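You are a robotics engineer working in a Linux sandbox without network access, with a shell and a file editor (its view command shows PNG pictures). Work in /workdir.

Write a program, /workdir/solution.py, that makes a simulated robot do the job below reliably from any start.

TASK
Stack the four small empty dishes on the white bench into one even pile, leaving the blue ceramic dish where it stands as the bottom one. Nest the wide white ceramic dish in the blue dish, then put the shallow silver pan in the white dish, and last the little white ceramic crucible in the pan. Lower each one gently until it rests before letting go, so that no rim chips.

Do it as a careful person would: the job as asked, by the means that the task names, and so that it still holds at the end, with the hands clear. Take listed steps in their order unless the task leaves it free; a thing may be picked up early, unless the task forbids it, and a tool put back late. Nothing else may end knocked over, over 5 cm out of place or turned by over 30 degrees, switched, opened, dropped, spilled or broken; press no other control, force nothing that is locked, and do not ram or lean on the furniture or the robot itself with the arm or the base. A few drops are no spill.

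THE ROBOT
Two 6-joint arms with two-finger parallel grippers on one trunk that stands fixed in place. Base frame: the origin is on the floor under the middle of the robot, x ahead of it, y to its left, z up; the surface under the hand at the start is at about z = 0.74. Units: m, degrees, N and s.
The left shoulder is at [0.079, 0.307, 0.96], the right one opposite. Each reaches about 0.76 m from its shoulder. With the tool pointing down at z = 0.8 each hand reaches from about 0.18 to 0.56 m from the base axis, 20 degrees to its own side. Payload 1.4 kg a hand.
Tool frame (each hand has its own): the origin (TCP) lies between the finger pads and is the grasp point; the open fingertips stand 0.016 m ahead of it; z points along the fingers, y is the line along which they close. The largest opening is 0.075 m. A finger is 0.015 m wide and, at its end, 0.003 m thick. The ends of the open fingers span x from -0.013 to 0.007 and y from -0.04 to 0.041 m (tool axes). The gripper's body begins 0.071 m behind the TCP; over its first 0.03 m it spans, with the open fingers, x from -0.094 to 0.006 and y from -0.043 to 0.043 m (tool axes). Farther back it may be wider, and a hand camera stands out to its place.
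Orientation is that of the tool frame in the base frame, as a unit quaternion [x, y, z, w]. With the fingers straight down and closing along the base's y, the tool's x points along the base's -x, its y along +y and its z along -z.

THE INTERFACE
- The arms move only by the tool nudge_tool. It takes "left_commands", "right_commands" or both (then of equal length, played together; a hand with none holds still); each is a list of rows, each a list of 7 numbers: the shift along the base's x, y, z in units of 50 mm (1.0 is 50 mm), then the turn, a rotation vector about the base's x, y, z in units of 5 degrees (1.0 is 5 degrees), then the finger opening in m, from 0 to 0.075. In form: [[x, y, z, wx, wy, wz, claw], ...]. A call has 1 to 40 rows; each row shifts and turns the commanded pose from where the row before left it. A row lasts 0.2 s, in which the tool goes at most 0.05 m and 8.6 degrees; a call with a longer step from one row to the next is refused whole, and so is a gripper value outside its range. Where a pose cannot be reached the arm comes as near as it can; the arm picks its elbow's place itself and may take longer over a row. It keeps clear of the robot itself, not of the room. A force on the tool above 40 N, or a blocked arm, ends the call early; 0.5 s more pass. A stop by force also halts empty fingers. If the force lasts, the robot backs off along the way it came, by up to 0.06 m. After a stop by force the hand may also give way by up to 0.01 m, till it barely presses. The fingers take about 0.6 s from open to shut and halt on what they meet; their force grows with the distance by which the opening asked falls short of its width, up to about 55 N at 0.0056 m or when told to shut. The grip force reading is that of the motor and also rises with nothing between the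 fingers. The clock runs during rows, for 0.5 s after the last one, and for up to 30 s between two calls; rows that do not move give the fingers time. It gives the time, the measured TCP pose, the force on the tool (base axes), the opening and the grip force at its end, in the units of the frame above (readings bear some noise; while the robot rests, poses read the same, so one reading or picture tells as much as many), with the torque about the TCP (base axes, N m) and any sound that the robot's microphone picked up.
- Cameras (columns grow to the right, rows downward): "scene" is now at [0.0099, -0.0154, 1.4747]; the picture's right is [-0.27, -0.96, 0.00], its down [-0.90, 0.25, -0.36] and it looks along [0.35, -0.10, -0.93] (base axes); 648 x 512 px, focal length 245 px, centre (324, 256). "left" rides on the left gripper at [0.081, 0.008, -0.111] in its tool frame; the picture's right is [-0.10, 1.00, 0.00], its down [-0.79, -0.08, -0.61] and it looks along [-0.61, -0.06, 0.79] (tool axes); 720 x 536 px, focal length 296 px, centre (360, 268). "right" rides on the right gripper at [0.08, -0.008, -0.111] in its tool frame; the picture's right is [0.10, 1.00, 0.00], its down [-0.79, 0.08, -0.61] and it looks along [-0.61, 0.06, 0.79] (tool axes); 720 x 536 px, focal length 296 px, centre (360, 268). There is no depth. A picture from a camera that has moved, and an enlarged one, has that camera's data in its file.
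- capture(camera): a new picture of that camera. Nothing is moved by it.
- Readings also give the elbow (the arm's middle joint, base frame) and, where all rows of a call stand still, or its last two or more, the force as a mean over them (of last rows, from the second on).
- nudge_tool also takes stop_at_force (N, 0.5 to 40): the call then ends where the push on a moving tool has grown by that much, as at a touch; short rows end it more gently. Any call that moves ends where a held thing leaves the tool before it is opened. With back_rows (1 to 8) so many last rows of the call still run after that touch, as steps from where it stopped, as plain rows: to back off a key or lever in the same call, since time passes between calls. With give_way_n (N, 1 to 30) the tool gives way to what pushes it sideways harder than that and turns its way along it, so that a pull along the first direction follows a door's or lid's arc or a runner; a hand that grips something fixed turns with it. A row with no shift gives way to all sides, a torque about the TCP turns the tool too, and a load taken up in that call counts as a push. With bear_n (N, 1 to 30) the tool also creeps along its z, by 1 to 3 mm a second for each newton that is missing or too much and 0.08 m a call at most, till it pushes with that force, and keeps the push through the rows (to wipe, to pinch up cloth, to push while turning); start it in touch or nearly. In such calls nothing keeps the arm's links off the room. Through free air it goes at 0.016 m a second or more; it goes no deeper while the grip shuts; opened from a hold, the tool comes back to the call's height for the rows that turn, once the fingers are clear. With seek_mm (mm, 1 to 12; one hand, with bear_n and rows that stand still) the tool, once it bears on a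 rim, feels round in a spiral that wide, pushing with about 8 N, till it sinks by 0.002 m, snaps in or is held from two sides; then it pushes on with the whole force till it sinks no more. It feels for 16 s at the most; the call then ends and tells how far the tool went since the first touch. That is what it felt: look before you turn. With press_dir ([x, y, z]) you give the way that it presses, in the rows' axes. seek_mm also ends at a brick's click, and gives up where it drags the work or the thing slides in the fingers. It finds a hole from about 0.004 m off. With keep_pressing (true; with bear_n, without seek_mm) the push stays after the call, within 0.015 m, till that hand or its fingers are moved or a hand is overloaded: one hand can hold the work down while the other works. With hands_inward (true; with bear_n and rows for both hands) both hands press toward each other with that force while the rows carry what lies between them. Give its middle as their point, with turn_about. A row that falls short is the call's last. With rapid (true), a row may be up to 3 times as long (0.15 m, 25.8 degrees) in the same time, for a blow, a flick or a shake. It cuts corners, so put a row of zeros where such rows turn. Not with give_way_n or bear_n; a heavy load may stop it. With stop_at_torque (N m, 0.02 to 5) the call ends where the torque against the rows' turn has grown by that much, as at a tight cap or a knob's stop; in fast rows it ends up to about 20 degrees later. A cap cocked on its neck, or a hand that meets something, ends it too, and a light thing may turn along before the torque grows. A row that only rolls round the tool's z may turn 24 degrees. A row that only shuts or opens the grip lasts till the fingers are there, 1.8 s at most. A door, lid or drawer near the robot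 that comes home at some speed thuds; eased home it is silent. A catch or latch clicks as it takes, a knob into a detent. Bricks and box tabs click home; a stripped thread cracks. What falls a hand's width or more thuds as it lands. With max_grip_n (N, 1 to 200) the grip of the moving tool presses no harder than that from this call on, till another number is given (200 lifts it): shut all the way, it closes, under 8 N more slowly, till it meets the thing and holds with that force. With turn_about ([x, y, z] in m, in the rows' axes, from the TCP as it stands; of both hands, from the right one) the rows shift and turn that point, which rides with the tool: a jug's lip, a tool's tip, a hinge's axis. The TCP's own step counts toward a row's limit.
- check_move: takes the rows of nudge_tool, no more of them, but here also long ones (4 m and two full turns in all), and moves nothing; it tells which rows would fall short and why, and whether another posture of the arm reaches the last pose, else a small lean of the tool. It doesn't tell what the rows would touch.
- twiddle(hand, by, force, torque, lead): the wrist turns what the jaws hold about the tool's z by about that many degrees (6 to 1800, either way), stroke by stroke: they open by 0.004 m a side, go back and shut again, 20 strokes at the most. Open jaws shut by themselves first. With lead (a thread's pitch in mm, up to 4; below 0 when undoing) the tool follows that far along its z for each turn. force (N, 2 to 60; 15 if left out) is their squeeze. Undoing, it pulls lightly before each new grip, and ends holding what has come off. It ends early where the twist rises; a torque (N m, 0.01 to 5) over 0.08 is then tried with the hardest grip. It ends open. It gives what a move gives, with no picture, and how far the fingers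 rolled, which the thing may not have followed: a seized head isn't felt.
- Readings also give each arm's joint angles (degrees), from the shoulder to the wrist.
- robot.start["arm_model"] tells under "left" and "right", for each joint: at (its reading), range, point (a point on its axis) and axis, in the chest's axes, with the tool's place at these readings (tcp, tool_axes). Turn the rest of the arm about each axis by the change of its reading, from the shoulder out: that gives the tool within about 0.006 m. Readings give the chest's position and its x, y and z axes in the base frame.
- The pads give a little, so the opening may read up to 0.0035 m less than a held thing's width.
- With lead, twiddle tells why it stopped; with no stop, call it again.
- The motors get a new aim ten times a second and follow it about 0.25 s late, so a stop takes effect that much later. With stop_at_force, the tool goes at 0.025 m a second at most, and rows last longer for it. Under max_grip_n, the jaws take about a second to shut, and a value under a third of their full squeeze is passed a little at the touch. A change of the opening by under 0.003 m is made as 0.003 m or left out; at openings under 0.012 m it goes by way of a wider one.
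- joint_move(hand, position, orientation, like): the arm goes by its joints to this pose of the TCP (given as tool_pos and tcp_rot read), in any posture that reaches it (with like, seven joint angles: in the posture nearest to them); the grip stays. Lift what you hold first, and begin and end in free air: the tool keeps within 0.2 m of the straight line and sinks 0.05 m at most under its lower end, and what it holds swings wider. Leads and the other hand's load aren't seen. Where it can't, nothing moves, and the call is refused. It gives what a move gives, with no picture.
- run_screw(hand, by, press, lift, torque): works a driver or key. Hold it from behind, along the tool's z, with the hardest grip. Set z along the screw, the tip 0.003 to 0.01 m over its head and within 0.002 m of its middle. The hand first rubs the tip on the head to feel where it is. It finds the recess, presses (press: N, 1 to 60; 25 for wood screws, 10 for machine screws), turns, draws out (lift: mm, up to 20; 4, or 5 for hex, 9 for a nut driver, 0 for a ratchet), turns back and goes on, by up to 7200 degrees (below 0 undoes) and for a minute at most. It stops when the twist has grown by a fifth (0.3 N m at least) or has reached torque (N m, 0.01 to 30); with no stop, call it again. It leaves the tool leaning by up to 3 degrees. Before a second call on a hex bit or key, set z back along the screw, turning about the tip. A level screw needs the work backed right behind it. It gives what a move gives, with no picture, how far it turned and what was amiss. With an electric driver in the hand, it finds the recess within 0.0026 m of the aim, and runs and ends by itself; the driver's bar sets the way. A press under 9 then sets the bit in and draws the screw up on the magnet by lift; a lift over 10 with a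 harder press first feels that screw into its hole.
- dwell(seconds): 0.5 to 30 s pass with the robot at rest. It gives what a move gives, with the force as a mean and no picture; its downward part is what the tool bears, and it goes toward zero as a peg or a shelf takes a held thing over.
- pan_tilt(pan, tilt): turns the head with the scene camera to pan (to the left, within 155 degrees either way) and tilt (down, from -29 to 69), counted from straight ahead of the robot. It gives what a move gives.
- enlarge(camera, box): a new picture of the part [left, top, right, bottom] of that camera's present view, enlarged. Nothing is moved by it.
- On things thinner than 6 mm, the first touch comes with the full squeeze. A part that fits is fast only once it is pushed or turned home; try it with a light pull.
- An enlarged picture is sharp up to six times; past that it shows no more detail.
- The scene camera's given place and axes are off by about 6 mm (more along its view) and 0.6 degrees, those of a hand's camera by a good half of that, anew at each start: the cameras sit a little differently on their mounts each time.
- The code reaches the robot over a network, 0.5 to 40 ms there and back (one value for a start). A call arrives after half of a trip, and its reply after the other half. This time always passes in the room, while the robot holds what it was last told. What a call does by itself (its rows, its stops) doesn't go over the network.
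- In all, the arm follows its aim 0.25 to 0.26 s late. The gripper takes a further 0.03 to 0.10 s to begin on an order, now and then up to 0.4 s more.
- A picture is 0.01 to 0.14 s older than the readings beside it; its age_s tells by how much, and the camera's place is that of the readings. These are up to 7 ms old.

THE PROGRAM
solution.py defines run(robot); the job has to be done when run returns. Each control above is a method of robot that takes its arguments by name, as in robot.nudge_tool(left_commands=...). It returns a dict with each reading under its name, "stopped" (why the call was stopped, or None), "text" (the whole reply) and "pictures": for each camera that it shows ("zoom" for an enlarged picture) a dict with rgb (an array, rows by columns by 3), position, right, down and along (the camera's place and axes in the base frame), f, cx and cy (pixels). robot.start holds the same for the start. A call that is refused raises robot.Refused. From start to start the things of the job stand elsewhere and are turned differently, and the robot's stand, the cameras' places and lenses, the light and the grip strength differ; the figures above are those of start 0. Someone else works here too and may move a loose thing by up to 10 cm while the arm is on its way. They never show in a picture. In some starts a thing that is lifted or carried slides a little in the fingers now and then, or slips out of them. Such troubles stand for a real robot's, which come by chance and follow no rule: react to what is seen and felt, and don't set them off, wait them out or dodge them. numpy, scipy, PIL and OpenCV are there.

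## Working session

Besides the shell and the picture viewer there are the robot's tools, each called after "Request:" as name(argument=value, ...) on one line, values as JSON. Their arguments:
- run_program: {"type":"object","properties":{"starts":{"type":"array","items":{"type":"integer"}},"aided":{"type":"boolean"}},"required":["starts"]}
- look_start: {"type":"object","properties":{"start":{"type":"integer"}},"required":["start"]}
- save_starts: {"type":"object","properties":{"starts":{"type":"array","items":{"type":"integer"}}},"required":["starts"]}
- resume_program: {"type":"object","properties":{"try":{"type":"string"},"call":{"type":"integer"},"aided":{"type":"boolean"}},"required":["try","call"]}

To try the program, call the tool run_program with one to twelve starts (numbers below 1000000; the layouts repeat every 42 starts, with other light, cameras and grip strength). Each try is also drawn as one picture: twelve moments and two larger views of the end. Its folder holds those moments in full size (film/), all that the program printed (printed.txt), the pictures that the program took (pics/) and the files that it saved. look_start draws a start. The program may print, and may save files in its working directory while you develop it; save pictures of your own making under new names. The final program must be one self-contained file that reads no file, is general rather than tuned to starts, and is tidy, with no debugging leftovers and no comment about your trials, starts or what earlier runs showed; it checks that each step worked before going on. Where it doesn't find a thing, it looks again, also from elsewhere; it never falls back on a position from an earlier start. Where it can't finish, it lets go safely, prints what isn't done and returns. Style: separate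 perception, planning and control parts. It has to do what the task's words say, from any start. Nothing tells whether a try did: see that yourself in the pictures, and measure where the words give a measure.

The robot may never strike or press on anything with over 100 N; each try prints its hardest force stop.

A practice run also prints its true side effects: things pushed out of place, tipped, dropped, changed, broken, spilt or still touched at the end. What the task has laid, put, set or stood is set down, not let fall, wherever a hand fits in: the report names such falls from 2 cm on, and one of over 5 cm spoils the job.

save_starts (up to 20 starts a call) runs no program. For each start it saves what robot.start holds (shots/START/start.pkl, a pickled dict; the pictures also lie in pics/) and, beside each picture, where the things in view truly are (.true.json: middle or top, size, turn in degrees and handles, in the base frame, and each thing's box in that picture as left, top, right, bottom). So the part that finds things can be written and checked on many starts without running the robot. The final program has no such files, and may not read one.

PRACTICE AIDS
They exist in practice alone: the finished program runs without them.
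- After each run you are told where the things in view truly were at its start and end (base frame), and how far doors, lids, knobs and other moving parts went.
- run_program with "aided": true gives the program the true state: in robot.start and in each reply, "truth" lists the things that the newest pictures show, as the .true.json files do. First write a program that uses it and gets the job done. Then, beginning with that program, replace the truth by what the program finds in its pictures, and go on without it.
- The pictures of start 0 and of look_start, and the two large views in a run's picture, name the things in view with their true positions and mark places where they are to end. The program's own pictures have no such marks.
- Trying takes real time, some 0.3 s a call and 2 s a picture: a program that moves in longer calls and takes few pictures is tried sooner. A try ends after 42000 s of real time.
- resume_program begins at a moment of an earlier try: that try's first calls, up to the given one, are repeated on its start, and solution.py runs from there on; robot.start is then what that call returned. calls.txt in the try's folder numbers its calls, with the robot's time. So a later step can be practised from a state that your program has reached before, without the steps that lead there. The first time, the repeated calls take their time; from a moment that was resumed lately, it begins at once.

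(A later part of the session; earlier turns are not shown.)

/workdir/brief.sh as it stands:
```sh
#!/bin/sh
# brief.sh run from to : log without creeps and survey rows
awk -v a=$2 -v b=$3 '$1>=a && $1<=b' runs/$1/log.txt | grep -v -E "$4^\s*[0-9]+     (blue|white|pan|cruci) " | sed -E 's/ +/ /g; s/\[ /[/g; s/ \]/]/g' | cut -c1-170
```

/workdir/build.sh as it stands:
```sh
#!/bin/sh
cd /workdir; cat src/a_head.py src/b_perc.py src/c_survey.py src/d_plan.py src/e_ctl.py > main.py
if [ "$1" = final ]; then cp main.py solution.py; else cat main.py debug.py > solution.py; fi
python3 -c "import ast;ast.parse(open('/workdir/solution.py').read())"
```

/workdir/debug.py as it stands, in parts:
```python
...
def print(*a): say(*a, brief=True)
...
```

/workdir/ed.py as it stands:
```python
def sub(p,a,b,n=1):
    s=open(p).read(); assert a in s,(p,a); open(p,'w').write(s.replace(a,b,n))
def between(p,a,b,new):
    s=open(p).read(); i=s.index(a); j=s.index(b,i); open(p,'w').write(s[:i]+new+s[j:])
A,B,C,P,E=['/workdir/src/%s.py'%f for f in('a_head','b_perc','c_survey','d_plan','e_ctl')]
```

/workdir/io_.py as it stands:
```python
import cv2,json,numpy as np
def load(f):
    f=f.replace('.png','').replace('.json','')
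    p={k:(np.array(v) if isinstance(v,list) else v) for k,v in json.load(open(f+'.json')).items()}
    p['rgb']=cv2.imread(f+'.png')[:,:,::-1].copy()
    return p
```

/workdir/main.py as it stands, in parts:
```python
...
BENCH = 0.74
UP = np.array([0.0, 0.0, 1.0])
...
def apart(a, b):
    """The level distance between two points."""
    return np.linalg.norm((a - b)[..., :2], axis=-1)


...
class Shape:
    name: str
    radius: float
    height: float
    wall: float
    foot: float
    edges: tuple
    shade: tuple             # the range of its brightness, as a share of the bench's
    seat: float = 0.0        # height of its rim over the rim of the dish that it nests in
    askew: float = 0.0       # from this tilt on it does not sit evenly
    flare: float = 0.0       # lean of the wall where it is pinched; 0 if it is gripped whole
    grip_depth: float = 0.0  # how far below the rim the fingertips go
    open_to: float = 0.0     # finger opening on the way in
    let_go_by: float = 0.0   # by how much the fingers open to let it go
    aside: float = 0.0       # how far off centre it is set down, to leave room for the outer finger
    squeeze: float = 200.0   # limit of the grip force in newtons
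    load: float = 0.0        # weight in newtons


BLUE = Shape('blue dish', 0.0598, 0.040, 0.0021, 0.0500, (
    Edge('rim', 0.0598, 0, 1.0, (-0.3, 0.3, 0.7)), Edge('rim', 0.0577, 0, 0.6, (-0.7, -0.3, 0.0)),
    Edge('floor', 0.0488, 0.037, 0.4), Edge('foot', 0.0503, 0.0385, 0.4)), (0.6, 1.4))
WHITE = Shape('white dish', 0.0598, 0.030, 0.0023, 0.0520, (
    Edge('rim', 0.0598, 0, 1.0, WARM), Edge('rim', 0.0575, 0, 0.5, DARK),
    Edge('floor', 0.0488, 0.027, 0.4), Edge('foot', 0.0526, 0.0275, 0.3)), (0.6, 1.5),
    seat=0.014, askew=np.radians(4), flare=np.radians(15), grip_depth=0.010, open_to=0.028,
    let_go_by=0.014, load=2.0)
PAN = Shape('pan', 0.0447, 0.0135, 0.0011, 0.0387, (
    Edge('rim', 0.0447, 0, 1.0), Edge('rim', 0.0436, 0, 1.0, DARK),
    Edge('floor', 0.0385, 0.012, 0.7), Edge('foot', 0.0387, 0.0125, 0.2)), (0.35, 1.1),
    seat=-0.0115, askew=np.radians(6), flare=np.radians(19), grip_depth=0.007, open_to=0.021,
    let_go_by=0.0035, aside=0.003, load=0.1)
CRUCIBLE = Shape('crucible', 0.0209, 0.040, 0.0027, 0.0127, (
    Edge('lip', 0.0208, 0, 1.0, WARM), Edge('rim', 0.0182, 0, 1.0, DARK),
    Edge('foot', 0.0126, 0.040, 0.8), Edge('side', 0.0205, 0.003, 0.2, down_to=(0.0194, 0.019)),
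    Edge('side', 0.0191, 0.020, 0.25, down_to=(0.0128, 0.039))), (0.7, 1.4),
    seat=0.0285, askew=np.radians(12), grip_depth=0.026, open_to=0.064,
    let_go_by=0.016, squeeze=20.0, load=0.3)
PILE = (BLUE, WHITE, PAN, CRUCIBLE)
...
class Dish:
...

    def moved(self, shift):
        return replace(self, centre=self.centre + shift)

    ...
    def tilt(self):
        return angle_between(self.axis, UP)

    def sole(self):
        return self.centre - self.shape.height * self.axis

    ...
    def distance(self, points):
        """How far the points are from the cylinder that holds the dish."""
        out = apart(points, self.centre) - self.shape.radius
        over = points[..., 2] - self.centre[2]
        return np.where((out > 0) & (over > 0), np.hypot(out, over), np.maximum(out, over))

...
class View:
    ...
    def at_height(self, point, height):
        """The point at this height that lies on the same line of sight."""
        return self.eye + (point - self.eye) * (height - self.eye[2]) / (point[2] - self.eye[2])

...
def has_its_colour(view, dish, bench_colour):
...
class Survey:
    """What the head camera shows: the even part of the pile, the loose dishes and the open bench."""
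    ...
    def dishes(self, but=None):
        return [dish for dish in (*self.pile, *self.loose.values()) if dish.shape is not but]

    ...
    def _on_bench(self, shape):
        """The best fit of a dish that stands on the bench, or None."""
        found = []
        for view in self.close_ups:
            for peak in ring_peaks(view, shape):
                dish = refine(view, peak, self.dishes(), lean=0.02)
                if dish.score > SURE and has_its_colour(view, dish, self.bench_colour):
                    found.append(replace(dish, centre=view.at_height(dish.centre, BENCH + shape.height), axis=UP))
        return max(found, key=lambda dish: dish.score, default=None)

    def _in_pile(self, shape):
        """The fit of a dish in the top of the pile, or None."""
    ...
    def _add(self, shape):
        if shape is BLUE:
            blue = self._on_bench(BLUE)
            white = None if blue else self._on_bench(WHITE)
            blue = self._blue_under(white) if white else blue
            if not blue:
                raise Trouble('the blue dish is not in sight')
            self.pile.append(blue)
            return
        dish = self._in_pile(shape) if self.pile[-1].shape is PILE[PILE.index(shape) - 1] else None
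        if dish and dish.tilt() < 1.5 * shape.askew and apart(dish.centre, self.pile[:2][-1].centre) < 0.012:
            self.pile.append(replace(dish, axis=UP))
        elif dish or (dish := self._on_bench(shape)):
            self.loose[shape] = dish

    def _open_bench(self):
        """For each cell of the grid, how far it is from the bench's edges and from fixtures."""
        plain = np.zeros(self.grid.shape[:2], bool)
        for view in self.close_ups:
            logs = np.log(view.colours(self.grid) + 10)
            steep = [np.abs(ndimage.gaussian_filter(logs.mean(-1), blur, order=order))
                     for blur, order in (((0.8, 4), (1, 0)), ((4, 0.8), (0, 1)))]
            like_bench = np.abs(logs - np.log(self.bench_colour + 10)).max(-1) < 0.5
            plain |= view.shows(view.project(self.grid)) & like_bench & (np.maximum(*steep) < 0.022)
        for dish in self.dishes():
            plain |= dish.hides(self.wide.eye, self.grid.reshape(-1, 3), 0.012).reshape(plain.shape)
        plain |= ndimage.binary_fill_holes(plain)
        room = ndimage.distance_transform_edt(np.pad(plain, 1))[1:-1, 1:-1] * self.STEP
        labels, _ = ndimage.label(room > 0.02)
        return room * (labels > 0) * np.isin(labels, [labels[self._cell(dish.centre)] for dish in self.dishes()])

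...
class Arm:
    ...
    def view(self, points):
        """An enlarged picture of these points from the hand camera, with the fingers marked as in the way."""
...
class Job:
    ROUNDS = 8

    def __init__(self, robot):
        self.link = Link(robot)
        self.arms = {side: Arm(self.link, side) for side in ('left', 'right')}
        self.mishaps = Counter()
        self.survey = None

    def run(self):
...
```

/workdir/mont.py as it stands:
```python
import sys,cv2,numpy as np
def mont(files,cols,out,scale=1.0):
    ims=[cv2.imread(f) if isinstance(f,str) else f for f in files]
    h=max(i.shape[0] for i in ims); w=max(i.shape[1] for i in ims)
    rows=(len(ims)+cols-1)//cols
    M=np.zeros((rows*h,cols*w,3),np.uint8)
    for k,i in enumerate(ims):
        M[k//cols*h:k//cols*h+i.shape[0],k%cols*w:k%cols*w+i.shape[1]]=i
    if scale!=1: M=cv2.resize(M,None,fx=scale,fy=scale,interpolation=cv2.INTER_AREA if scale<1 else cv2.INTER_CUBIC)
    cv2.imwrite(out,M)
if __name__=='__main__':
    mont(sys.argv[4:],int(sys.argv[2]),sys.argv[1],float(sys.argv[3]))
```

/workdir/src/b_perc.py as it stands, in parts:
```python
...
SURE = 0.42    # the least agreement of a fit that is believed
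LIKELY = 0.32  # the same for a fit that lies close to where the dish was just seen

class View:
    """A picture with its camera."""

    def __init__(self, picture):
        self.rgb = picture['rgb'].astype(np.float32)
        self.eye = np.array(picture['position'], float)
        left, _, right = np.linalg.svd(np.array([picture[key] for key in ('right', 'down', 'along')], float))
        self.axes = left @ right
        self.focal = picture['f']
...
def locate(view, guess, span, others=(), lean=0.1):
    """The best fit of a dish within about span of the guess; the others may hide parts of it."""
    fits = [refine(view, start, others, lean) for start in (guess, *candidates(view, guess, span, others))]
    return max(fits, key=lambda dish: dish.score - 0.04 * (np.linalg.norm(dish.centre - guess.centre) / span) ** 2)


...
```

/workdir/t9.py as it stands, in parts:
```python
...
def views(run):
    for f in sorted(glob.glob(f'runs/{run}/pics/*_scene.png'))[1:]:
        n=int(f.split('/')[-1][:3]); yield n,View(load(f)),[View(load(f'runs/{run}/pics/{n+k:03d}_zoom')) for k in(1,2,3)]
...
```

Request:
run_program(starts=[3,9,10,12,27,40], aided=true)

```text
start 3: the program ran to its end; ended at 377 s after 223 calls; force stops 0; side effects: none; picture: runs/019_start3/film.png
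truly, at the start (base frame, m): etching dish middle [0.498, 0.138, 0.755], turned -49.0 degrees; rinsing dish middle [0.585, -0.04, 0.76], turned -7.0 degrees; weighing pan middle [0.522, -0.184, 0.748], turned -100.0 degrees; crucible middle [0.456, 0.33, 0.76], turned -155.0 degrees; lower grip lever middle [0.692, -0.281, 0.872], turned to 0.0 degrees (shut 0.0, open 55.0)
truly, at the end (base frame, m): etching dish middle [0.585, -0.039, 0.782], turned -72.0 degrees; rinsing dish middle [0.585, -0.039, 0.76], turned -7.0 degrees; weighing pan middle [0.586, -0.039, 0.778], turned -84.0 degrees; crucible middle [0.589, -0.039, 0.795], turned 162.0 degrees
truly, parts that move: lower grip lever turns from 0 (shut) to 55 (open) degrees: 0 at the start, 0 to 0 on the way, 0 at the end; lower left grip jaw slides from 0 (shut) to 3 (open) mm: 0 at the start, 0 to 0 on the way, 0 at the end; lower right grip jaw slides from 0 (shut) to 3 (open) mm: 0 at the start, 0 to 0 on the way, 0 at the end; upper grip lever turns from 0 (shut) to 55 (open) degrees: 0 at the start, 0 to 0 on the way, 0 at the end; upper left grip jaw slides from 0 (shut) to 3 (open) mm: 0 at the start, 0 to 0 on the way, 0 at the end; upper right grip jaw slides from 0 (shut) to 3 (open) mm: 0 at the start, 0 to 0 on the way, 0 at the end; belt tension lever turns from 0 (shut) to 40 (open) degrees: -0 at the start, -0 to -0 on the way, -0 at the end; sanding disc turns from 0 (shut) to 360 (open) degrees: 0 at the start, 0 to 0 on the way, 0 at the end
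105 PLAN crucible left 0.90 [-28.   0.] [0. 0.] RELAY [500.  64. 780.]
145 Looking again: the crucible is not where it was.
157 Looking again: the crucible is not where it was.
166 Looking again: the crucible is not where it was.
178 Looking again: the crucible is not where it was.
223 The four dishes are in one even pile.
223 END off [ 0  0 17] [1 0 5] [ 4  0 35]

start 9: the program ran to its end; ended at 242 s after 166 calls; force stops 0; side effects: none; picture: runs/019_start9/film.png
truly, at the start (base frame, m): etching dish middle [0.59, 0.082, 0.755], turned 112.0 degrees; rinsing dish middle [0.496, -0.131, 0.76], turned -81.0 degrees; weighing pan middle [0.569, -0.342, 0.748], turned -56.0 degrees; crucible middle [0.454, 0.269, 0.76], turned 113.0 degrees; lower grip lever middle [0.692, -0.231, 0.872], turned to 0.0 degrees (shut 0.0, open 55.0)
truly, at the end (base frame, m): etching dish middle [0.494, -0.129, 0.779], turned 76.0 degrees; rinsing dish middle [0.494, -0.129, 0.76], turned -80.0 degrees; weighing pan middle [0.496, -0.128, 0.775], turned -42.0 degrees; crucible middle [0.495, -0.13, 0.791], turned 77.0 degrees
truly, parts that move: lower grip lever turns from 0 (shut) to 55 (open) degrees: 0 at the start, 0 to 0 on the way, 0 at the end; sanding disc turns from 0 (shut) to 360 (open) degrees: 0 at the start, 0 to 0 on the way, 0 at the end; belt sander power switch turns from 0 (shut) to 24 (open) degrees: -0 at the start, -0 to -0 on the way, -0 at the end; belt tension lever turns from 0 (shut) to 40 (open) degrees: -0 at the start, -0 to -0 on the way, -0 at the end; lower left grip jaw slides from 0 (shut) to 3 (open) mm: 0 at the start, 0 to 0 on the way, 0 at the end; lower right grip jaw slides from 0 (shut) to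 3 (open) mm: 0 at the start, 0 to 0 on the way, 0 at the end; upper left grip jaw slides from 0 (shut) to 3 (open) mm: 0 at the start, 0 to 0 on the way, 0 at the end; upper right grip jaw slides from 0 (shut) to 3 (open) mm: 0 at the start, 0 to 0 on the way, 0 at the end
166 The four dishes are in one even pile.
166 END off [ 0  0 14] [2 1 2] [ 1 -1 31]

start 10: the program ran to its end; ended at 171 s after 123 calls; force stops 0; side effects: etch is still touched; picture: runs/019_start10/film.png
truly, at the start (base frame, m): etching dish middle [0.495, -0.037, 0.755], turned 4.0 degrees; rinsing dish middle [0.521, -0.249, 0.76], turned -87.0 degrees; weighing pan middle [0.451, -0.429, 0.748], turned -66.0 degrees; crucible middle [0.465, 0.102, 0.76], turned -62.0 degrees; lower grip lever middle [0.642, -0.231, 0.872], turned to 0.0 degrees (shut 0.0, open 55.0); sanding disc middle [0.685, 0.445, 0.965], turned to 0.0 degrees (shut 0.0, open 360.0); upper grip lever middle [0.642, -0.428, 0.922], turned to 0.0 degrees (shut 0.0, open 55.0); upper left grip jaw middle [0.688, -0.314, 0.995], slid to 0.0 (shut 0.0, open 0.003); upper right grip jaw middle [0.688, -0.345, 0.995], slid to 0.0 (shut 0.0, open 0.003); lower left grip jaw middle [0.688, -0.314, 0.859], slid to 0.0 (shut 0.0, open 0.003); lower right grip jaw middle [0.688, -0.345, 0.859], slid to 0.0 (shut 0.0, open 0.003); belt sander power switch middle [0.72, 0.445, 0.799], turned to -0.0 degrees (shut 0.0, open 24.0)
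truly, at the end (base frame, m): etching dish middle [0.521, -0.249, 0.779], turned -8.0 degrees; rinsing dish middle [0.521, -0.249, 0.76], turned -87.0 degrees; weighing pan middle [0.523, -0.249, 0.775], turned -56.0 degrees; crucible middle [0.465, 0.102, 0.76], turned -62.0 degrees; lower grip lever middle [0.642, -0.231, 0.872], turned to 0.0 degrees (shut 0.0, open 55.0); lower left grip jaw middle [0.688, -0.314, 0.859], slid to 0.0 (shut 0.0, open 0.003); upper grip lever middle [0.642, -0.428, 0.922], turned to 0.0 degrees (shut 0.0, open 55.0); upper left grip jaw middle [0.688, -0.314, 0.995], slid to 0.0 (shut 0.0, open 0.003); upper right grip jaw middle [0.688, -0.345, 0.995], slid to 0.0 (shut 0.0, open 0.003)
truly, parts that move: lower grip lever turns from 0 (shut) to 55 (open) degrees: 0 at the start, 0 to 0 on the way, 0 at the end; sanding disc turns from 0 (shut) to 360 (open) degrees: 0 at the start, 0 to 0 on the way, 0 at the end; upper grip lever turns from 0 (shut) to 55 (open) degrees: 0 at the start, 0 to 0 on the way, 0 at the end; upper left grip jaw slides from 0 (shut) to 3 (open) mm: 0 at the start, 0 to 0 on the way, 0 at the end; upper right grip jaw slides from 0 (shut) to 3 (open) mm: 0 at the start, 0 to 0 on the way, 0 at the end; lower left grip jaw slides from 0 (shut) to 3 (open) mm: 0 at the start, 0 to 0 on the way, 0 at the end; lower right grip jaw slides from 0 (shut) to 3 (open) mm: 0 at the start, 0 to 0 on the way, 0 at the end; belt sander power switch turns from 0 (shut) to 24 (open) degrees: -0 at the start, -0 to -0 on the way, -0 at the end
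107 Looking again: the crucible is not where it was.
123 Traceback (most recent call last):
  File "solution.py", line 1032, in advance
    self.take(arm, plan, origin)
    ~~~~~~~~~^^^^^^^^^^^^^^^^^^^
  File "solution.py", line 1114, in take
    dish = self.sight(arm, dish, 0.008)
  File "solution.py", line 1055, in sight
    raise Trouble(f'the {guess.shape.name} is not where it was')
<run_path>.Trouble: the crucible is not where it was

During handling of the above exception, another exception occurred:

Traceback (most recent call last):
  File "solution.py", line 1344, in run
    try: _run(robot)
         ~~~~^^^^^^^
  File "solution.py", line 1249, in run
    Job(robot).run()
    ~~~~~~~~~~~~~~^^
  File "solution.py", line 1006, in run
    self.advance(PILE[len(self.survey.pile)])
    ~~~~~~~~~~~~^^^^^^^^^^^^^^^^^^^^^^^^^^^^^
  File "solution.py", line 1040, in advance
    self.give_up(arm, plan, origin)
    ~~~~~~~~~~~~^^^^^^^^^^^^^^^^^^^
  File "solution.py", line 1230, in give_up
    for goal in ([origin] * on_bench + spots + [None]):
                 ~~~~~~~~~^~~~~~~~~~
TypeError: can't multiply sequence by non-int of type 'numpy.bool'

123 END off [ 0  0 14] [2 0 2] [-56 351   0]

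start 12: the program ran to its end; ended at 210 s after 154 calls; force stops 0; side effects: none; picture: runs/019_start12/film.png
truly, at the start (base frame, m): etching dish middle [0.533, -0.018, 0.755], turned -25.0 degrees; rinsing dish middle [0.435, -0.263, 0.76], turned -75.0 degrees; weighing pan middle [0.433, -0.461, 0.748], turned -57.0 degrees; crucible middle [0.494, 0.22, 0.76], turned -39.0 degrees; upper grip lever middle [0.642, -0.378, 0.922], turned to 0.0 degrees (shut 0.0, open 55.0); lower grip lever middle [0.642, -0.181, 0.872], turned to 0.0 degrees (shut 0.0, open 55.0); upper right grip jaw middle [0.688, -0.295, 0.995], slid to 0.0 (shut 0.0, open 0.003); sanding disc middle [0.685, 0.495, 0.965], turned to 0.0 degrees (shut 0.0, open 360.0); upper left grip jaw middle [0.688, -0.264, 0.995], slid to 0.0 (shut 0.0, open 0.003); lower right grip jaw middle [0.688, -0.295, 0.859], slid to 0.0 (shut 0.0, open 0.003); lower left grip jaw middle [0.688, -0.264, 0.859], slid to 0.0 (shut 0.0, open 0.003); belt tension lever middle [0.742, 0.305, 0.944], turned to -0.0 degrees (shut 0.0, open 40.0)
truly, at the end (base frame, m): etching dish middle [0.435, -0.263, 0.779], turned -51.0 degrees; rinsing dish middle [0.435, -0.263, 0.76], turned -75.0 degrees; weighing pan middle [0.437, -0.263, 0.775], turned -40.0 degrees; crucible middle [0.494, 0.22, 0.76], turned -39.0 degrees; crosshead down button middle [0.562, -0.693, 0.998], slid to -0.0 (shut 0.0, open 0.004); crosshead up button middle [0.562, -0.693, 1.04], slid to -0.0 (shut 0.0, open 0.004); tensile test button middle [0.562, -0.693, 0.945], slid to -0.0 (shut 0.0, open 0.004)
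truly, parts that move: upper grip lever turns from 0 (shut) to 55 (open) degrees: 0 at the start, 0 to 0 on the way, 0 at the end; lower grip lever turns from 0 (shut) to 55 (open) degrees: 0 at the start, 0 to 0 on the way, 0 at the end; upper right grip jaw slides from 0 (shut) to 3 (open) mm: 0 at the start, 0 to 0 on the way, 0 at the end; sanding disc turns from 0 (shut) to 360 (open) degrees: 0 at the start, 0 to 0 on the way, 0 at the end; upper left grip jaw slides from 0 (shut) to 3 (open) mm: 0 at the start, 0 to 0 on the way, 0 at the end; lower right grip jaw slides from 0 (shut) to 3 (open) mm: 0 at the start, 0 to 0 on the way, 0 at the end; lower left grip jaw slides from 0 (shut) to 3 (open) mm: 0 at the start, 0 to 0 on the way, 0 at the end; belt tension lever turns from 0 (shut) to 40 (open) degrees: -0 at the start, -0 to -0 on the way, -0 at the end
108 Looking again: the crucible is not where it was.
116 Looking again: the crucible is not where it was.
124 Looking again: the crucible is not where it was.
132 Looking again: the crucible is not where it was.
140 Looking again: the crucible is not where it was.
148 Looking again: the crucible is not where it was.
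154 Not done, not in the pile: crucible.
154 END off [ 0  0 14] [2 0 2] [ 59 483   0]

start 27: the program ran to its end; ended at 280 s after 191 calls; force stops 0; side effects: none; picture: runs/019_start27/film.png
truly, at the start (base frame, m): etching dish middle [0.556, 0.094, 0.755], turned -4.0 degrees; rinsing dish middle [0.598, -0.046, 0.76], turned 2.0 degrees; weighing pan middle [0.49, -0.255, 0.748], turned 130.0 degrees; crucible middle [0.492, 0.244, 0.76], turned -48.0 degrees; upper grip lever middle [0.692, -0.278, 0.922], turned to 0.0 degrees (shut 0.0, open 55.0); lower grip lever middle [0.692, -0.081, 0.872], turned to 0.0 degrees (shut 0.0, open 55.0); upper right grip jaw middle [0.738, -0.195, 0.995], slid to 0.0 (shut 0.0, open 0.003); upper left grip jaw middle [0.738, -0.164, 0.995], slid to 0.0 (shut 0.0, open 0.003); lower right grip jaw middle [0.738, -0.195, 0.859], slid to 0.0 (shut 0.0, open 0.003); lower left grip jaw middle [0.738, -0.164, 0.859], slid to 0.0 (shut 0.0, open 0.003)
truly, at the end (base frame, m): etching dish middle [0.597, -0.045, 0.781], turned -3.0 degrees; rinsing dish middle [0.597, -0.046, 0.76], turned 2.0 degrees; weighing pan middle [0.599, -0.045, 0.777], turned 137.0 degrees; crucible middle [0.595, -0.045, 0.793], turned -35.0 degrees; crosshead down button middle [0.612, -0.592, 0.998], slid to -0.0 (shut 0.0, open 0.004); crosshead up button middle [0.612, -0.592, 1.04], slid to -0.0 (shut 0.0, open 0.004); tensile test button middle [0.612, -0.592, 0.945], slid to -0.0 (shut 0.0, open 0.004)
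truly, parts that move: upper grip lever turns from 0 (shut) to 55 (open) degrees: 0 at the start, 0 to 0 on the way, 0 at the end; lower grip lever turns from 0 (shut) to 55 (open) degrees: 0 at the start, 0 to 0 on the way, 0 at the end; upper right grip jaw slides from 0 (shut) to 3 (open) mm: 0 at the start, 0 to 0 on the way, 0 at the end; upper left grip jaw slides from 0 (shut) to 3 (open) mm: 0 at the start, 0 to 0 on the way, 0 at the end; lower right grip jaw slides from 0 (shut) to 3 (open) mm: 0 at the start, 0 to 0 on the way, 0 at the end; lower left grip jaw slides from 0 (shut) to 3 (open) mm: 0 at the start, 0 to 0 on the way, 0 at the end; crosshead up button slides from 0 (shut) to 4 (open) mm: -0 at the start, -0 to -0 on the way, -0 at the end; tensile test button slides from 0 (shut) to 4 (open) mm: -0 at the start, -0 to -0 on the way, -0 at the end
112 PLAN crucible left 0.90 [-28.   0.] [0. 0.] RELAY [500.  16. 780.]
191 The four dishes are in one even pile.
191 END off [ 0  1 16] [2 1 4] [-2  1 33]

start 40: the program ran to its end; ended at 238 s after 159 calls; force stops 0; side effects: none; picture: runs/019_start40/film.png
truly, at the start (base frame, m): etching dish middle [0.555, -0.081, 0.755], turned -84.0 degrees; rinsing dish middle [0.449, -0.295, 0.76], turned -3.0 degrees; weighing pan middle [0.579, -0.395, 0.748], turned 179.0 degrees; crucible middle [0.478, 0.165, 0.76], turned -60.0 degrees; lower grip lever middle [0.642, -0.231, 0.872], turned to 0.0 degrees (shut 0.0, open 55.0); upper grip lever middle [0.642, -0.428, 0.922], turned to 0.0 degrees (shut 0.0, open 55.0); upper left grip jaw middle [0.688, -0.314, 0.995], slid to 0.0 (shut 0.0, open 0.003); upper right grip jaw middle [0.688, -0.345, 0.995], slid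 to 0.0 (shut 0.0, open 0.003); lower left grip jaw middle [0.688, -0.314, 0.859], slid to 0.0 (shut 0.0, open 0.003); lower right grip jaw middle [0.688, -0.345, 0.859], slid to 0.0 (shut 0.0, open 0.003)
truly, at the end (base frame, m): etching dish middle [0.446, -0.296, 0.779], turned -108.0 degrees; rinsing dish middle [0.446, -0.296, 0.76], turned -4.0 degrees; weighing pan middle [0.448, -0.296, 0.775], turned -172.0 degrees; crucible middle [0.515, 0.081, 0.76], turned -63.0 degrees; upper grip lever middle [0.642, -0.428, 0.922], turned to 0.0 degrees (shut 0.0, open 55.0)
truly, parts that move: lower grip lever turns from 0 (shut) to 55 (open) degrees: 0 at the start, 0 to 0 on the way, 0 at the end; upper grip lever turns from 0 (shut) to 55 (open) degrees: 0 at the start, 0 to 0 on the way, 0 at the end; upper left grip jaw slides from 0 (shut) to 3 (open) mm: 0 at the start, 0 to 0 on the way, 0 at the end; upper right grip jaw slides from 0 (shut) to 3 (open) mm: 0 at the start, 0 to 0 on the way, 0 at the end; lower left grip jaw slides from 0 (shut) to 3 (open) mm: 0 at the start, 0 to 0 on the way, 0 at the end; lower right grip jaw slides from 0 (shut) to 3 (open) mm: 0 at the start, 0 to 0 on the way, 0 at the end; test speed dial turns from 0 (shut) to 240 (open) degrees: 120 at the start, 120 to 120 on the way, 120 at the end; tensile test button slides from 0 (shut) to 4 (open) mm: -0 at the start, -0 to -0 on the way, -0 at the end
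108 Looking again: the crucible is not where it was.
116 Looking again: the crucible is not where it was.
128 Looking again: the crucible is not where it was.
137 Looking again: the crucible is not where it was.
145 Looking again: the crucible is not where it was.
153 Looking again: the crucible is not where it was.
159 Not done, not in the pile: crucible.
159 END off [ 0  0 14] [2 0 2] [ 69 377   0]
```

```bash
cd /workdir && for r in 019_start12 019_start40 019_start10 019_start3; do echo $r; grep -E "fit cruci|Looking|PLAN cru" runs/$r/log.txt | sed -E 's/ +/ /g' | cut -c1-140 | awk -v a=$([ $r = 019_start3 ] && echo 135 || echo 100) '$1>a' | head -14; done; python3 mont.py v/a.jpg 3 0.65 runs/019_start12/f108_cru.jpg runs/019_start12/f116_cru.jpg runs/019_start40/f108_cru.jpg runs/019_start40/f128_cru.jpg runs/019_start10/f107_cru.jpg runs/019_start10/f123_cru.jpg runs/019_start3/f145_cru.jpg runs/019_start3/f157_cru.jpg runs/019_start3/f166_cru.jpg
```

```text
019_start12
106 fit cruci 0.44 [ 396.1 -282.9 816. ] moved [-20. -15.7 5. ] tilt [0.2 0.3] T[494. 220. 760.] foot 0.74 tilt 0
106 PLAN crucible right 1.00 [-18. 0.] [0. 0.] 
108 fit cruci 0.38 [ 394.6 -294.6 824.1] moved [-4.2 -9.6 13.1] tilt [-1.5 -2.5] T[494. 220. 760.] foot 0.74 tilt 0
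108 Looking again: the crucible is not where it was.
114 fit cruci 0.44 [ 400.7 -288.4 808.7] moved [-15.9 -19.5 -2.3] tilt [ 1. -0.2] T[494. 220. 760.] foot 0.74 tilt 0
114 PLAN crucible right 1.00 [-18. 0.] [0. 0.] 
116 fit cruci 0.37 [ 409.4 -298.5 805.4] moved [ 10. -11. -5.6] tilt [ 0.1 -2. ] T[494. 220. 760.] foot 0.74 tilt 0
116 Looking again: the crucible is not where it was.
122 fit cruci 0.47 [ 403.6 -294.9 807.1] moved [-13.8 -24.2 -3.9] tilt [ 0.2 -0.8] T[494. 220. 760.] foot 0.74 tilt 0
122 PLAN crucible right 1.00 [-18. 0.] [0. 0.] 
124 fit cruci 0.36 [ 410.6 -299.3 804.1] moved [ 9.1 -6.1 -6.9] tilt [ 0. -2.7] T[494. 220. 760.] foot 0.74 tilt 0
124 Looking again: the crucible is not where it was.
130 fit cruci 0.46 [ 400.4 -286.7 807.9] moved [-15.8 -19.5 -3.1] tilt [0. 0.4] T[494. 220. 760.] foot 0.74 tilt 0
130 PLAN crucible right 1.00 [-18. 0.] [0. 0.] 
019_start40
106 fit cruci 0.46 [ 422.2 -315.8 807.2] moved [-26.3 -18.5 -3.8] tilt [0. 0.3] T[478. 165. 760.] foot 0.74 tilt 0
106 PLAN crucible right 1.00 [-18. 0.] [0. 0.] 
108 fit cruci 0.32 [ 413.2 -316.4 815.8] moved [-6.8 -2.4 4.8] tilt [-3.9 1. ] T[478. 165. 760.] foot 0.74 tilt 0
108 Looking again: the crucible is not where it was.
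114 fit cruci 0.45 [ 426.5 -316.1 802.9] moved [-22.9 -19.6 -8.1] tilt [0.4 0.6] T[478. 165. 760.] foot 0.74 tilt 0
114 PLAN crucible right 1.00 [-18. 0.] [0. 0.] 
116 fit cruci 0.33 [ 444. -325.2 793.3] moved [ 22.2 -12.9 -17.7] tilt [0.3 2.8] T[478. 165. 760.] foot 0.74 tilt 0
116 Looking again: the crucible is not where it was.
122 fit cruci 0.41 [ 431.1 -315.8 805.8] moved [-18.5 -20.7 -5.2] tilt [-0.2 -0.8] T[478. 165. 760.] foot 0.74 tilt 0
122 PLAN crucible right 0.34 [-38. 0.] [48. 0.] 
125 fit cruci 0.55 [477. 170.8 784.6] moved [-2.9 12.8 4.6] tilt [ 0.7 -2.1] T[478. 165. 760.] foot 0.74 tilt 0
128 fit cruci 0.10 [469.2 173.4 787. ] moved [-8.5 4.8 2.8] tilt [0.2 0.4] T[515. 81. 760.] foot 0.74 tilt 0
128 Looking again: the crucible is not where it was.
135 fit cruci 0.46 [ 432.3 -319.3 800.3] moved [-16.3 -21.9 -10.7] tilt [-0.2 -0.4] T[515. 81. 760.] foot 0.74 tilt 0
019_start10
105 fit cruci 0.44 [ 505.8 -274.6 812. ] moved [-24.3 -18. 1. ] tilt [1. 0.1] T[465. 102. 760.] foot 0.74 tilt 0
105 PLAN crucible right 0.90 [-18. 0.] [0. 0.] 
107 fit cruci 0.37 [ 500.5 -273.6 817. ] moved [-6. 1.4 6. ] tilt [ 3.9 -0.7] T[465. 102. 760.] foot 0.74 tilt 0
107 Looking again: the crucible is not where it was.
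113 fit cruci 0.43 [ 509.4 -278.5 808.4] moved [-19.6 -22.3 -2.6] tilt [-0. -0.6] T[465. 102. 760.] foot 0.74 tilt 0
113 PLAN crucible right 0.91 [-18. 0.] [0. 0.] 
115 fit cruci 0.35 [ 504.9 -274.9 810.4] moved [-2.6 2.5 -0.6] tilt [ 2.1 -2.1] T[465. 102. 760.] foot 0.74 tilt 0
117 fit cruci 0.33 [ 505.4 -275.6 809.5] moved [-1.8 1.5 -0.9] tilt [ 0.4 -2. ] T[465. 102. 760.] foot 0.74 tilt 0
120 fit cruci 0.33 [ 502.3 -272.3 805.9] moved [-3.3 4.4 -3.7] tilt [-2.6 -0.1] T[465. 102. 760.] foot 0.74 tilt 0
123 fit cruci 0.34 [ 501.5 -279.2 798.7] moved [-1.1 -6.9 -7.4] tilt [-0.1 -1.8] T[465. 102. 760.] foot 0.74 tilt 0
019_start3
140 fit cruci 0.41 [565.6 -62.3 816.3] moved [-21.2 -22.5 5.3] tilt [-0.6 0.1] T[497. 64. 760.] foot 0.74 tilt 0
140 PLAN crucible right 0.60 [-38. 0.] [0. 0.] 
143 fit cruci 0.64 [502.3 57. 771.8] moved [ 5.1 -6.5 -8.2] tilt [ 2. -0.4] T[511. 99. 761.] foot 0.74 tilt 1
145 fit cruci 0.13 [504.1 62.3 769.6] moved [-0.8 5.7 -2.7] tilt [ 1.1 -0.8] T[518. 118. 760.] foot 0.74 tilt 0
145 Looking again: the crucible is not where it was.
152 fit cruci 0.44 [563.2 -62. 818.6] moved [-23.6 -22. 7.6] tilt [-0.6 -0.5] T[518. 118. 760.] foot 0.74 tilt 0
152 PLAN crucible right 0.60 [-38. 0.] [0. 0.] 
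155 fit cruci 0.44 [554.7 -76.6 799.6] moved [-14.6 -13.8 -11.4] tilt [-6.3 -5.2] T[518. 118. 760.] foot 0.74 tilt 0
157 fit cruci 0.41 [562.4 -67.4 803.6] moved [7.7 9.2 4. ] tilt [ 2.4 -2. ] T[518. 118. 760.] foot 0.74 tilt 0
157 Looking again: the crucible is not where it was.
163 fit cruci 0.45 [564.9 -63.9 823.1] moved [-22.1 -24.1 12.1] tilt [0.8 0.8] T[518. 118. 760.] foot 0.74 tilt 0
163 PLAN crucible right 0.60 [-38. 0.] [0. 0.] 
166 fit cruci 0.41 [579.3 -81.4 798.2] moved [ 4.7 -16.5 -12.8] tilt [ 1.8 -4.5] T[518. 118. 760.] foot 0.74 tilt 0
166 Looking again: the crucible is not where it was.
```

View /workdir/v/a.jpg

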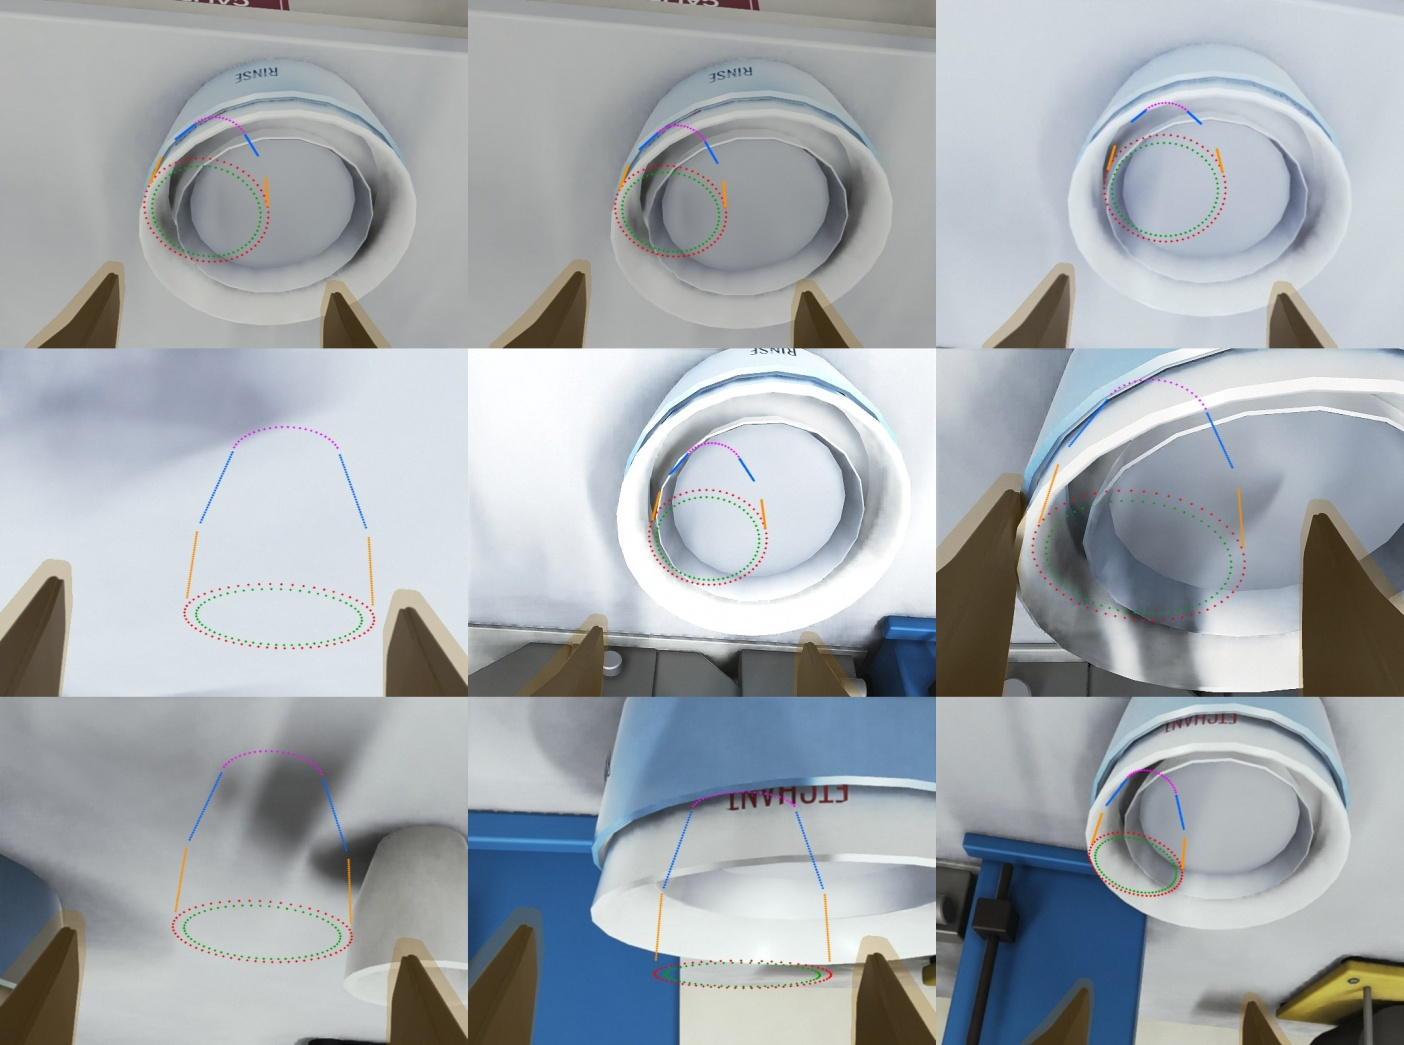

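```bash
cd /workdir && cat t10.py; python3 - <<'E'
from ed import *
between(C,"        dish = self._in_pile(shape) if self.pile[-1]","    def _open_bench",'''        nested = self._in_pile(shape) if self.pile[-1].shape is PILE[PILE.index(shape) - 1] else None
        dish = max(filter(None, (nested, self._on_bench(shape))), key=lambda fit: fit.score, default=None)
        if dish and dish is nested and self._is_even(dish):
            self.pile.append(replace(dish, axis=UP))
        elif dish:
            self.loose[shape] = dish

    def _is_even(self, dish):
        return dish.tilt() < 1.5 * dish.shape.askew and apart(dish.centre, self.pile[:2][-1].centre) < 0.012

''')
sub(C,'''                    found.append(replace(dish, centre=view.at_height(dish.centre, BENCH + shape.height), axis=UP))
        return max(found,''','''                    found.append(replace(dish, centre=view.at_height(dish.centre, BENCH + shape.height), axis=UP))
        found = [dish for dish in found if all(other.distance(dish.sole()) > shape.foot / 2 for other in self.dishes())]
        return max(found,''')
sub(E,"for goal in ([origin] * on_bench + spots + [None]):","for goal in (*([origin] if on_bench else []), *spots, None):")
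E
./build.sh
```

```text
from t9 import *
for run in sys.argv[1:]:
  for n,w,cs in views(run):
    try: S=Survey(w,cs); print(run,n,len(S.pile),' | '.join(f'{d.shape.name[:3]} {d.score:.2f} {(d.centre*1000).round()} {np.degrees(d.tilt()):.0f}' for d in S.dishes()))
    except Trouble as t: print(run,n,t)
```

```bash
cd /workdir && cat t9.py | head -20; cat > t20.py <<'E'
# survey on all saved survey pictures against the logged truth
from t9 import *
from multiprocessing import Pool
import pickle,re
def truth(run):
    T={}
    for e in pickle.load(open(f'runs/{run}/log.pkl','rb')):
        if e['kind']=='locate' and e['eye'][2]>1.3: T[e['n']]=e['truth']
    return T
N={BLUE:'rinsing dish',WHITE:'etching dish',PAN:'weighing pan',CRUCIBLE:'crucible'}
def job(run):
    out=[]; T=truth(run); last=None
    for n,w,cs in views(run):
        t=T.get(min(T,key=lambda k:abs(k-n))) if T else None
        key=str([v and v['centre'] for v in t.values()]) if t else n
        if key==last: continue
        last=key
        try: S=Survey(w,cs)
        except Trouble as e: out.append((run,n,str(e),None,None,None,None)); continue
        for s in PILE:
            d=next((d for d in S.dishes() if d.shape is s),None); tt=t and t[N[s]] and np.array(t[N[s]]['centre'])
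            inpile=tt is not None and s is not BLUE and apart(tt,np.array(t[N[BLUE]]['centre']))<.02
            err=d and tt is not None and apart(d.centre,tt)
            out.append((run,n,s.name,inpile,d and d.score,err,d and (any(d is p for p in S.pile[1:])==inpile)))
    return out
if __name__=='__main__':
    with Pool(2) as p: R=sum(p.map(job,sys.argv[1:]),[])
    for r in R:
        if r[4] is None or r[5]>.025 or not r[6]: print('BAD',r)
    for s in PILE:
        for ip in (False,True):
            q=[r[4] for r in R if r[2]==s.name and r[3]==ip and r[4]]
            if q: print(s.name,'in pile' if ip else 'bench',len(q),np.percentile(q,[0,10,50]).round(2))
E
time OMP_NUM_THREADS=1 python3 t20.py $(ls runs | grep -E "^01[489]")
```

```text
exec(open('main.py').read())
import sys,glob
from io_ import load
np.set_printoptions(precision=2,suppress=True,linewidth=200)
def views(run):
    for f in sorted(glob.glob(f'runs/{run}/pics/*_scene.png'))[1:]:
        n=int(f.split('/')[-1][:3]); yield n,View(load(f)),[View(load(f'runs/{run}/pics/{n+k:03d}_zoom')) for k in(1,2,3)]
if __name__=="__main__":
  for n,w,cs in list(views(sys.argv[1]))[int(sys.argv[2]):int(sys.argv[3])]:
    S=Survey.__new__(Survey); S.wide,S.close_ups=w,cs; S.grid=bench_grid(S.STEP); S.pile=[];S.loose={}
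    m=S.grid[(np.abs(S.grid[..., 0] - 0.48) < 0.06) & (np.abs(S.grid[..., 1]) < 0.4)]; S.bench_colour=np.median(w.colours(m[None])[0],0)
    print(n)
    for sh in(BLUE,WHITE):
        res=[]
        for k,v in enumerate(cs):
            for p in ring_peaks(v,sh):
                d=refine(v,p,lean=.02)
                if d.score>.35:
                    rings=np.concatenate([spokes(d.axis,24)*s for s in(.3,.6,.85)]); b=standing(BLUE,v.at_height(d.centre,BENCH+.055)); r=spokes(UP,72); near=r[r@unit((v.eye-b.centre)*[1,1,0])>.7]
                    print('  ',sh.name[:3],k,round(d.score,2),d.centre,np.array(tone(v,d.centre+sh.radius*rings,S.bench_colour)),'wall',np.array([tone(v,b.centre+near*(.0598-.0098*t)-UP*.04*t,S.bench_colour)[1] for t in(0,.25,.5,.75)]))
BAD ('014_start3', 206, 'crucible', np.True_, np.float64(0.6820955748821529), np.float64(0.1356659696888504), np.False_)
BAD ('018_start3', 222, 'crucible', np.False_, np.float64(0.6956675710165959), np.float64(0.2701822325328923), np.True_)
BAD ('018_start3', 445, 'crucible', np.False_, np.float64(0.6930688637259687), np.float64(0.6239360477869546), np.True_)
BAD ('018_start7', 89, 'pan', np.False_, np.float64(0.6085447462715978), np.float64(0.06863542661615032), np.True_)
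BAD ('018_start7', 163, 'crucible', np.False_, np.float64(0.672534063250201), np.float64(0.25588610706495957), np.True_)
BAD ('018_start7', 199, 'crucible', np.True_, np.float64(0.7028343514454267), np.float64(0.17882855887308247), np.False_)
BAD ('019_start27', 171, 'crucible', np.True_, np.float64(0.6572004302108193), np.float64(0.1074721853787165), np.False_)
BAD ('019_start3', 161, 'crucible', np.False_, np.float64(0.6708957208177466), np.float64(0.05825232550878927), np.True_)
BAD ('019_start3', 210, 'crucible', np.True_, np.float64(0.6792310504324479), np.float64(0.1716802691654995), np.False_)
BAD ('019_start40', 131, 'crucible', np.False_, np.float64(0.6253113980314263), np.float64(0.08356370827097707), np.True_)
blue dish bench 16 [0.47 0.62 0.66]
white dish bench 15 [0.53 0.54 0.56]
white dish in pile 45 [0.55 0.57 0.67]
pan bench 32 [0.52 0.52 0.57]
pan in pile 28 [0.49 0.52 0.57]
crucible bench 51 [0.6  0.63 0.67]
crucible in pile 9 [0.65 0.66 0.68]
real	1m59.633s
user	3m42.247s
sys	0m4.378s
```

```bash
cd /workdir && grep -n "SURE\|LIKELY" src/*.py | cut -c1-170
```

```text
src/b_perc.py:5:SURE = 0.42    # the least agreement of a fit that is believed
src/b_perc.py:6:LIKELY = 0.32  # the same for a fit that lies close to where the dish was just seen
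src/b_perc.py:201:    if fit.score < SURE and (far := locate(view, dish, 0.035)).score > max(fit.score + 0.1, SURE):
src/c_survey.py:75:                if dish.score > SURE and has_its_colour(view, dish, self.bench_colour):
src/c_survey.py:85:        if dish.score < SURE or not has_its_colour(view, dish, self.bench_colour):
src/e_ctl.py:265:        if dish.score < (LIKELY if np.linalg.norm(dish.centre - guess.centre) < 0.008 else SURE):
src/e_ctl.py:275:        if held.score < LIKELY:
src/e_ctl.py:283:        if base.score < SURE:
src/e_ctl.py:289:        if base.score < LIKELY:
src/e_ctl.py:299:        if min(base.score, pan.score) < LIKELY:
```

```bash
cd /workdir && python3 - <<'E'
from ed import *
between(B,"SURE = 0.42","class View:","")
sub(A,'''    load: float = 0.0        # weight in newtons
''','''    load: float = 0.0        # weight in newtons
    sure: float = 0.42       # the least score of a fit that is believed
''')
sub(A,"squeeze=20.0, load=0.3)","squeeze=20.0, load=0.3, sure=0.48)")
sub(A,'''    def moved(self, shift):''','''    def sure(self):
        return self.score > self.shape.sure

    def likely(self):
        """Whether the fit is good enough, given that the dish was expected there."""
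        return self.score > self.shape.sure - 0.1

    def moved(self, shift):''')
sub(B,"    if fit.score < SURE and (far := locate(view, dish, 0.035)).score > max(fit.score + 0.1, SURE):","    if not fit.sure() and (far := locate(view, dish, 0.035)).sure() and far.score > fit.score + 0.1:")
sub(C,"if dish.score > SURE and","if dish.sure() and")
sub(C,"if dish.score < SURE or not has_its_colour(view, dish, self.bench_colour):","if not (dish.sure() and has_its_colour(view, dish, self.bench_colour)):")
sub(E,"if dish.score < (LIKELY if np.linalg.norm(dish.centre - guess.centre) < 0.008 else SURE):","if not (dish.likely() if np.linalg.norm(dish.centre - guess.centre) < 0.008 else dish.sure()):")
sub(E,"if held.score < LIKELY:","if not held.likely():")
sub(E,"if base.score < SURE:","if not base.sure():")
sub(E,"if base.score < LIKELY:","if not base.likely():")
sub(E,"if min(base.score, pan.score) < LIKELY:","if not (base.likely() and pan.likely()):")
sub(E,"ROUNDS = 8","ROUNDS = 10")
E
sed -n 1,8p src/b_perc.py; ./build.sh; for r in 019_start3 019_start27; do ./brief.sh $r 60 110 'creep|travel|fit|' | head -32; done
```

```text
# ---------------------------------------------------------------- perception

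class View:
    """A picture with its camera."""

    def __init__(self, picture):
 64 fingers (0.0, 7) 0.0016 54.9
 68 held [3.1 -38.1 20.1] [0.9 -18.9] level [-0.4 -3.4 -0.] rel [-5. 36.1 44.6] true [-7. 37. 44.8]
 70 follow white 0.67 moved [2.5 -1.6 0.6]
 70 held [3.1 -38.1 20.1] [0.9 -18.9] level [-0.5 -3.3 -0.] rel [0.9 2.9 30.6] true [0. 3. 30.8]
 73 follow white 0.65 moved [-0.1 -0.1 -0.3]
 73 held [3.1 -38.1 20.1] [0.9 -18.9] level [-0.5 -3.3 0.] rel [2.8 0.7 22.6] true [2. 1. 22.8]
 75 follow white 0.60 moved [0.3 0.6 -0.5]
 75 held [3.1 -38.1 20.1] [0.9 -18.9] level [-0.5 -3.3 0.] rel [2.2 0.7 2.8] true [2. 1. 2.8]
 81 follow white 0.57 moved [0.1 0.6 0.6]
 81 held [3.1 -38.1 20.1] [0.9 -18.9] level [-0.8 -3.1 0.] rel [4. 1.1 -10.9] true [4. 2. -11.2]
 81 RELEASE pan T[589. -38. 779.] foot 0.77 tilt 2
 83 fingers (0.0051, 5) 0.0054 0.1
 85 follow white 0.60 moved [-1.6 1.7 -0.4]
 85 panlook 0.60 0.71 rel [5.6 2.1 -11.9] true [5. 2. -11.2] tips [-46.1 -14.4 26.7]
 87 follow white 0.59 moved [1.2 -0.7 -0.7]
 87 panlook 0.59 0.72 rel [5.8 2.2 -12.2] true [5. 2. -11.2] tips [-25.9 -9.2 9.4]
 90 follow white 0.57 moved [0.2 0.2 0.1]
 90 panlook 0.57 0.69 rel [5.8 2.1 -12.1] true [5. 2. -11.2] tips [-23.5 -9.1 -5.7]
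 92 follow white 0.59 moved [-1.2 2.3 0.5]
 92 panlook 0.59 0.71 rel [3.8 1.3 -12.1] true [4. 1. -11.2] tips [-26.1 -9.8 -6.7]
 94 follow white 0.58 moved [0.1 0.2 -0.1]
 94 panlook 0.58 0.71 rel [1.5 0.7 -12.1] true [1. 0. -12.2] tips [-26.8 -9.9 -5.7]
 96 follow white 0.57 moved [-0.1 0.1 -0.1]
 96 panlook 0.57 0.70 rel [1. 0.5 -11.9] true [1. 0. -12.2] tips [-26.9 -9.8 -5.6]
105 SURVEY pile 3
105 PLAN crucible left 0.90 [-28. 0.] [0. 0.] RELAY [500. 64. 780.]
107 fingers (0.06,) 0.06 0.0
109 fingers (0.02,) 0.02 0.0
110 calibrate left [524. 232. 740.] True [1.4 0.3 -5.8]
 61 fingers (0.0, 7) 0.0017 50.6
 65 held [7.4 -37.9 20.8] [-3.2 -18.3] level [0.2 2.8 -0.] rel [3.4 14.4 32.] true [3. 14. 31.8]
 68 follow white 0.68 moved [2.2 -2.9 0.9]
 68 held [7.4 -37.9 20.8] [-3.2 -18.3] level [0.2 3. -0.] rel [1.2 3.7 32.8] true [1. 3. 31.8]
 72 follow white 0.68 moved [0.1 -0.2 -1.]
 72 held [7.4 -37.9 20.8] [-3.2 -18.3] level [0.1 3. -0.] rel [1.6 1.5 21.6] true [1. 1. 20.8]
 75 follow white 0.64 moved [0. 0.1 -0.2]
 75 held [7.4 -37.9 20.8] [-3.2 -18.3] level [0.1 3.1 -0.] rel [3.4 1.7 3.2] true [3. 1. 2.8]
 82 follow white 0.61 moved [-0.1 0.5 0.8]
 82 held [7.4 -37.9 20.8] [-3.2 -18.3] level [-0. 3.3 -0.] rel [3.6 0.6 -10.9] true [4. 0. -11.2]
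 82 RELEASE pan T[602. -45. 778.] foot 0.768 tilt 2
 84 fingers (0.0052, 5) 0.0055 0.0
 86 follow white 0.63 moved [-1.2 0.2 0.]
 86 panlook 0.63 0.69 rel [7. 1.5 -11.8] true [7. 2. -12.2] tips [-48.3 -10. 28.7]
 88 follow white 0.64 moved [-0.2 0. -0.5]
 88 panlook 0.64 0.71 rel [7. 1.4 -11.7] true [7. 2. -12.2] tips [-25.2 -4.6 10.]
 91 follow white 0.61 moved [0.1 0.5 -0.1]
 91 panlook 0.61 0.67 rel [7.1 1.5 -11.9] true [7. 2. -12.2] tips [-24.8 -5.3 -4.9]
 93 follow white 0.62 moved [-0.4 2.2 1.5]
 93 panlook 0.62 0.71 rel [5. 0.5 -11.8] true [5. 0. -12.2] tips [-27.6 -6.7 -6.2]
 95 follow white 0.62 moved [-0.3 0.1 -0.3]
 95 panlook 0.62 0.73 rel [3.4 -0.1 -11.8] true [4. 0. -12.2] tips [-28.7 -5.5 -5.4]
 97 follow white 0.63 moved [0.1 -0.2 0.2]
 97 panlook 0.63 0.74 rel [2.8 -0.2 -11.9] true [3. 0. -12.2] tips [-29.7 -3.6 -5.1]
 99 follow white 0.62 moved [0.2 -0.3 -0.]
 99 panlook 0.62 0.73 rel [1.8 0. -11.7] true [2. 0. -12.2] tips [-30.3 -2.3 -4.8]
101 follow white 0.60 moved [-0.1 0.2 -0.3]
101 panlook 0.60 0.72 rel [1.8 0.1 -11.8] true [2. 0. -12.2] tips [-30.2 -2.3 -4.7]
103 follow white 0.61 moved [0. 0.2 0.3]
103 panlook 0.61 0.72 rel [1.7 0. -11.7] true [2. 0. -12.2] tips [-30.3 -2.3 -4.8]
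```

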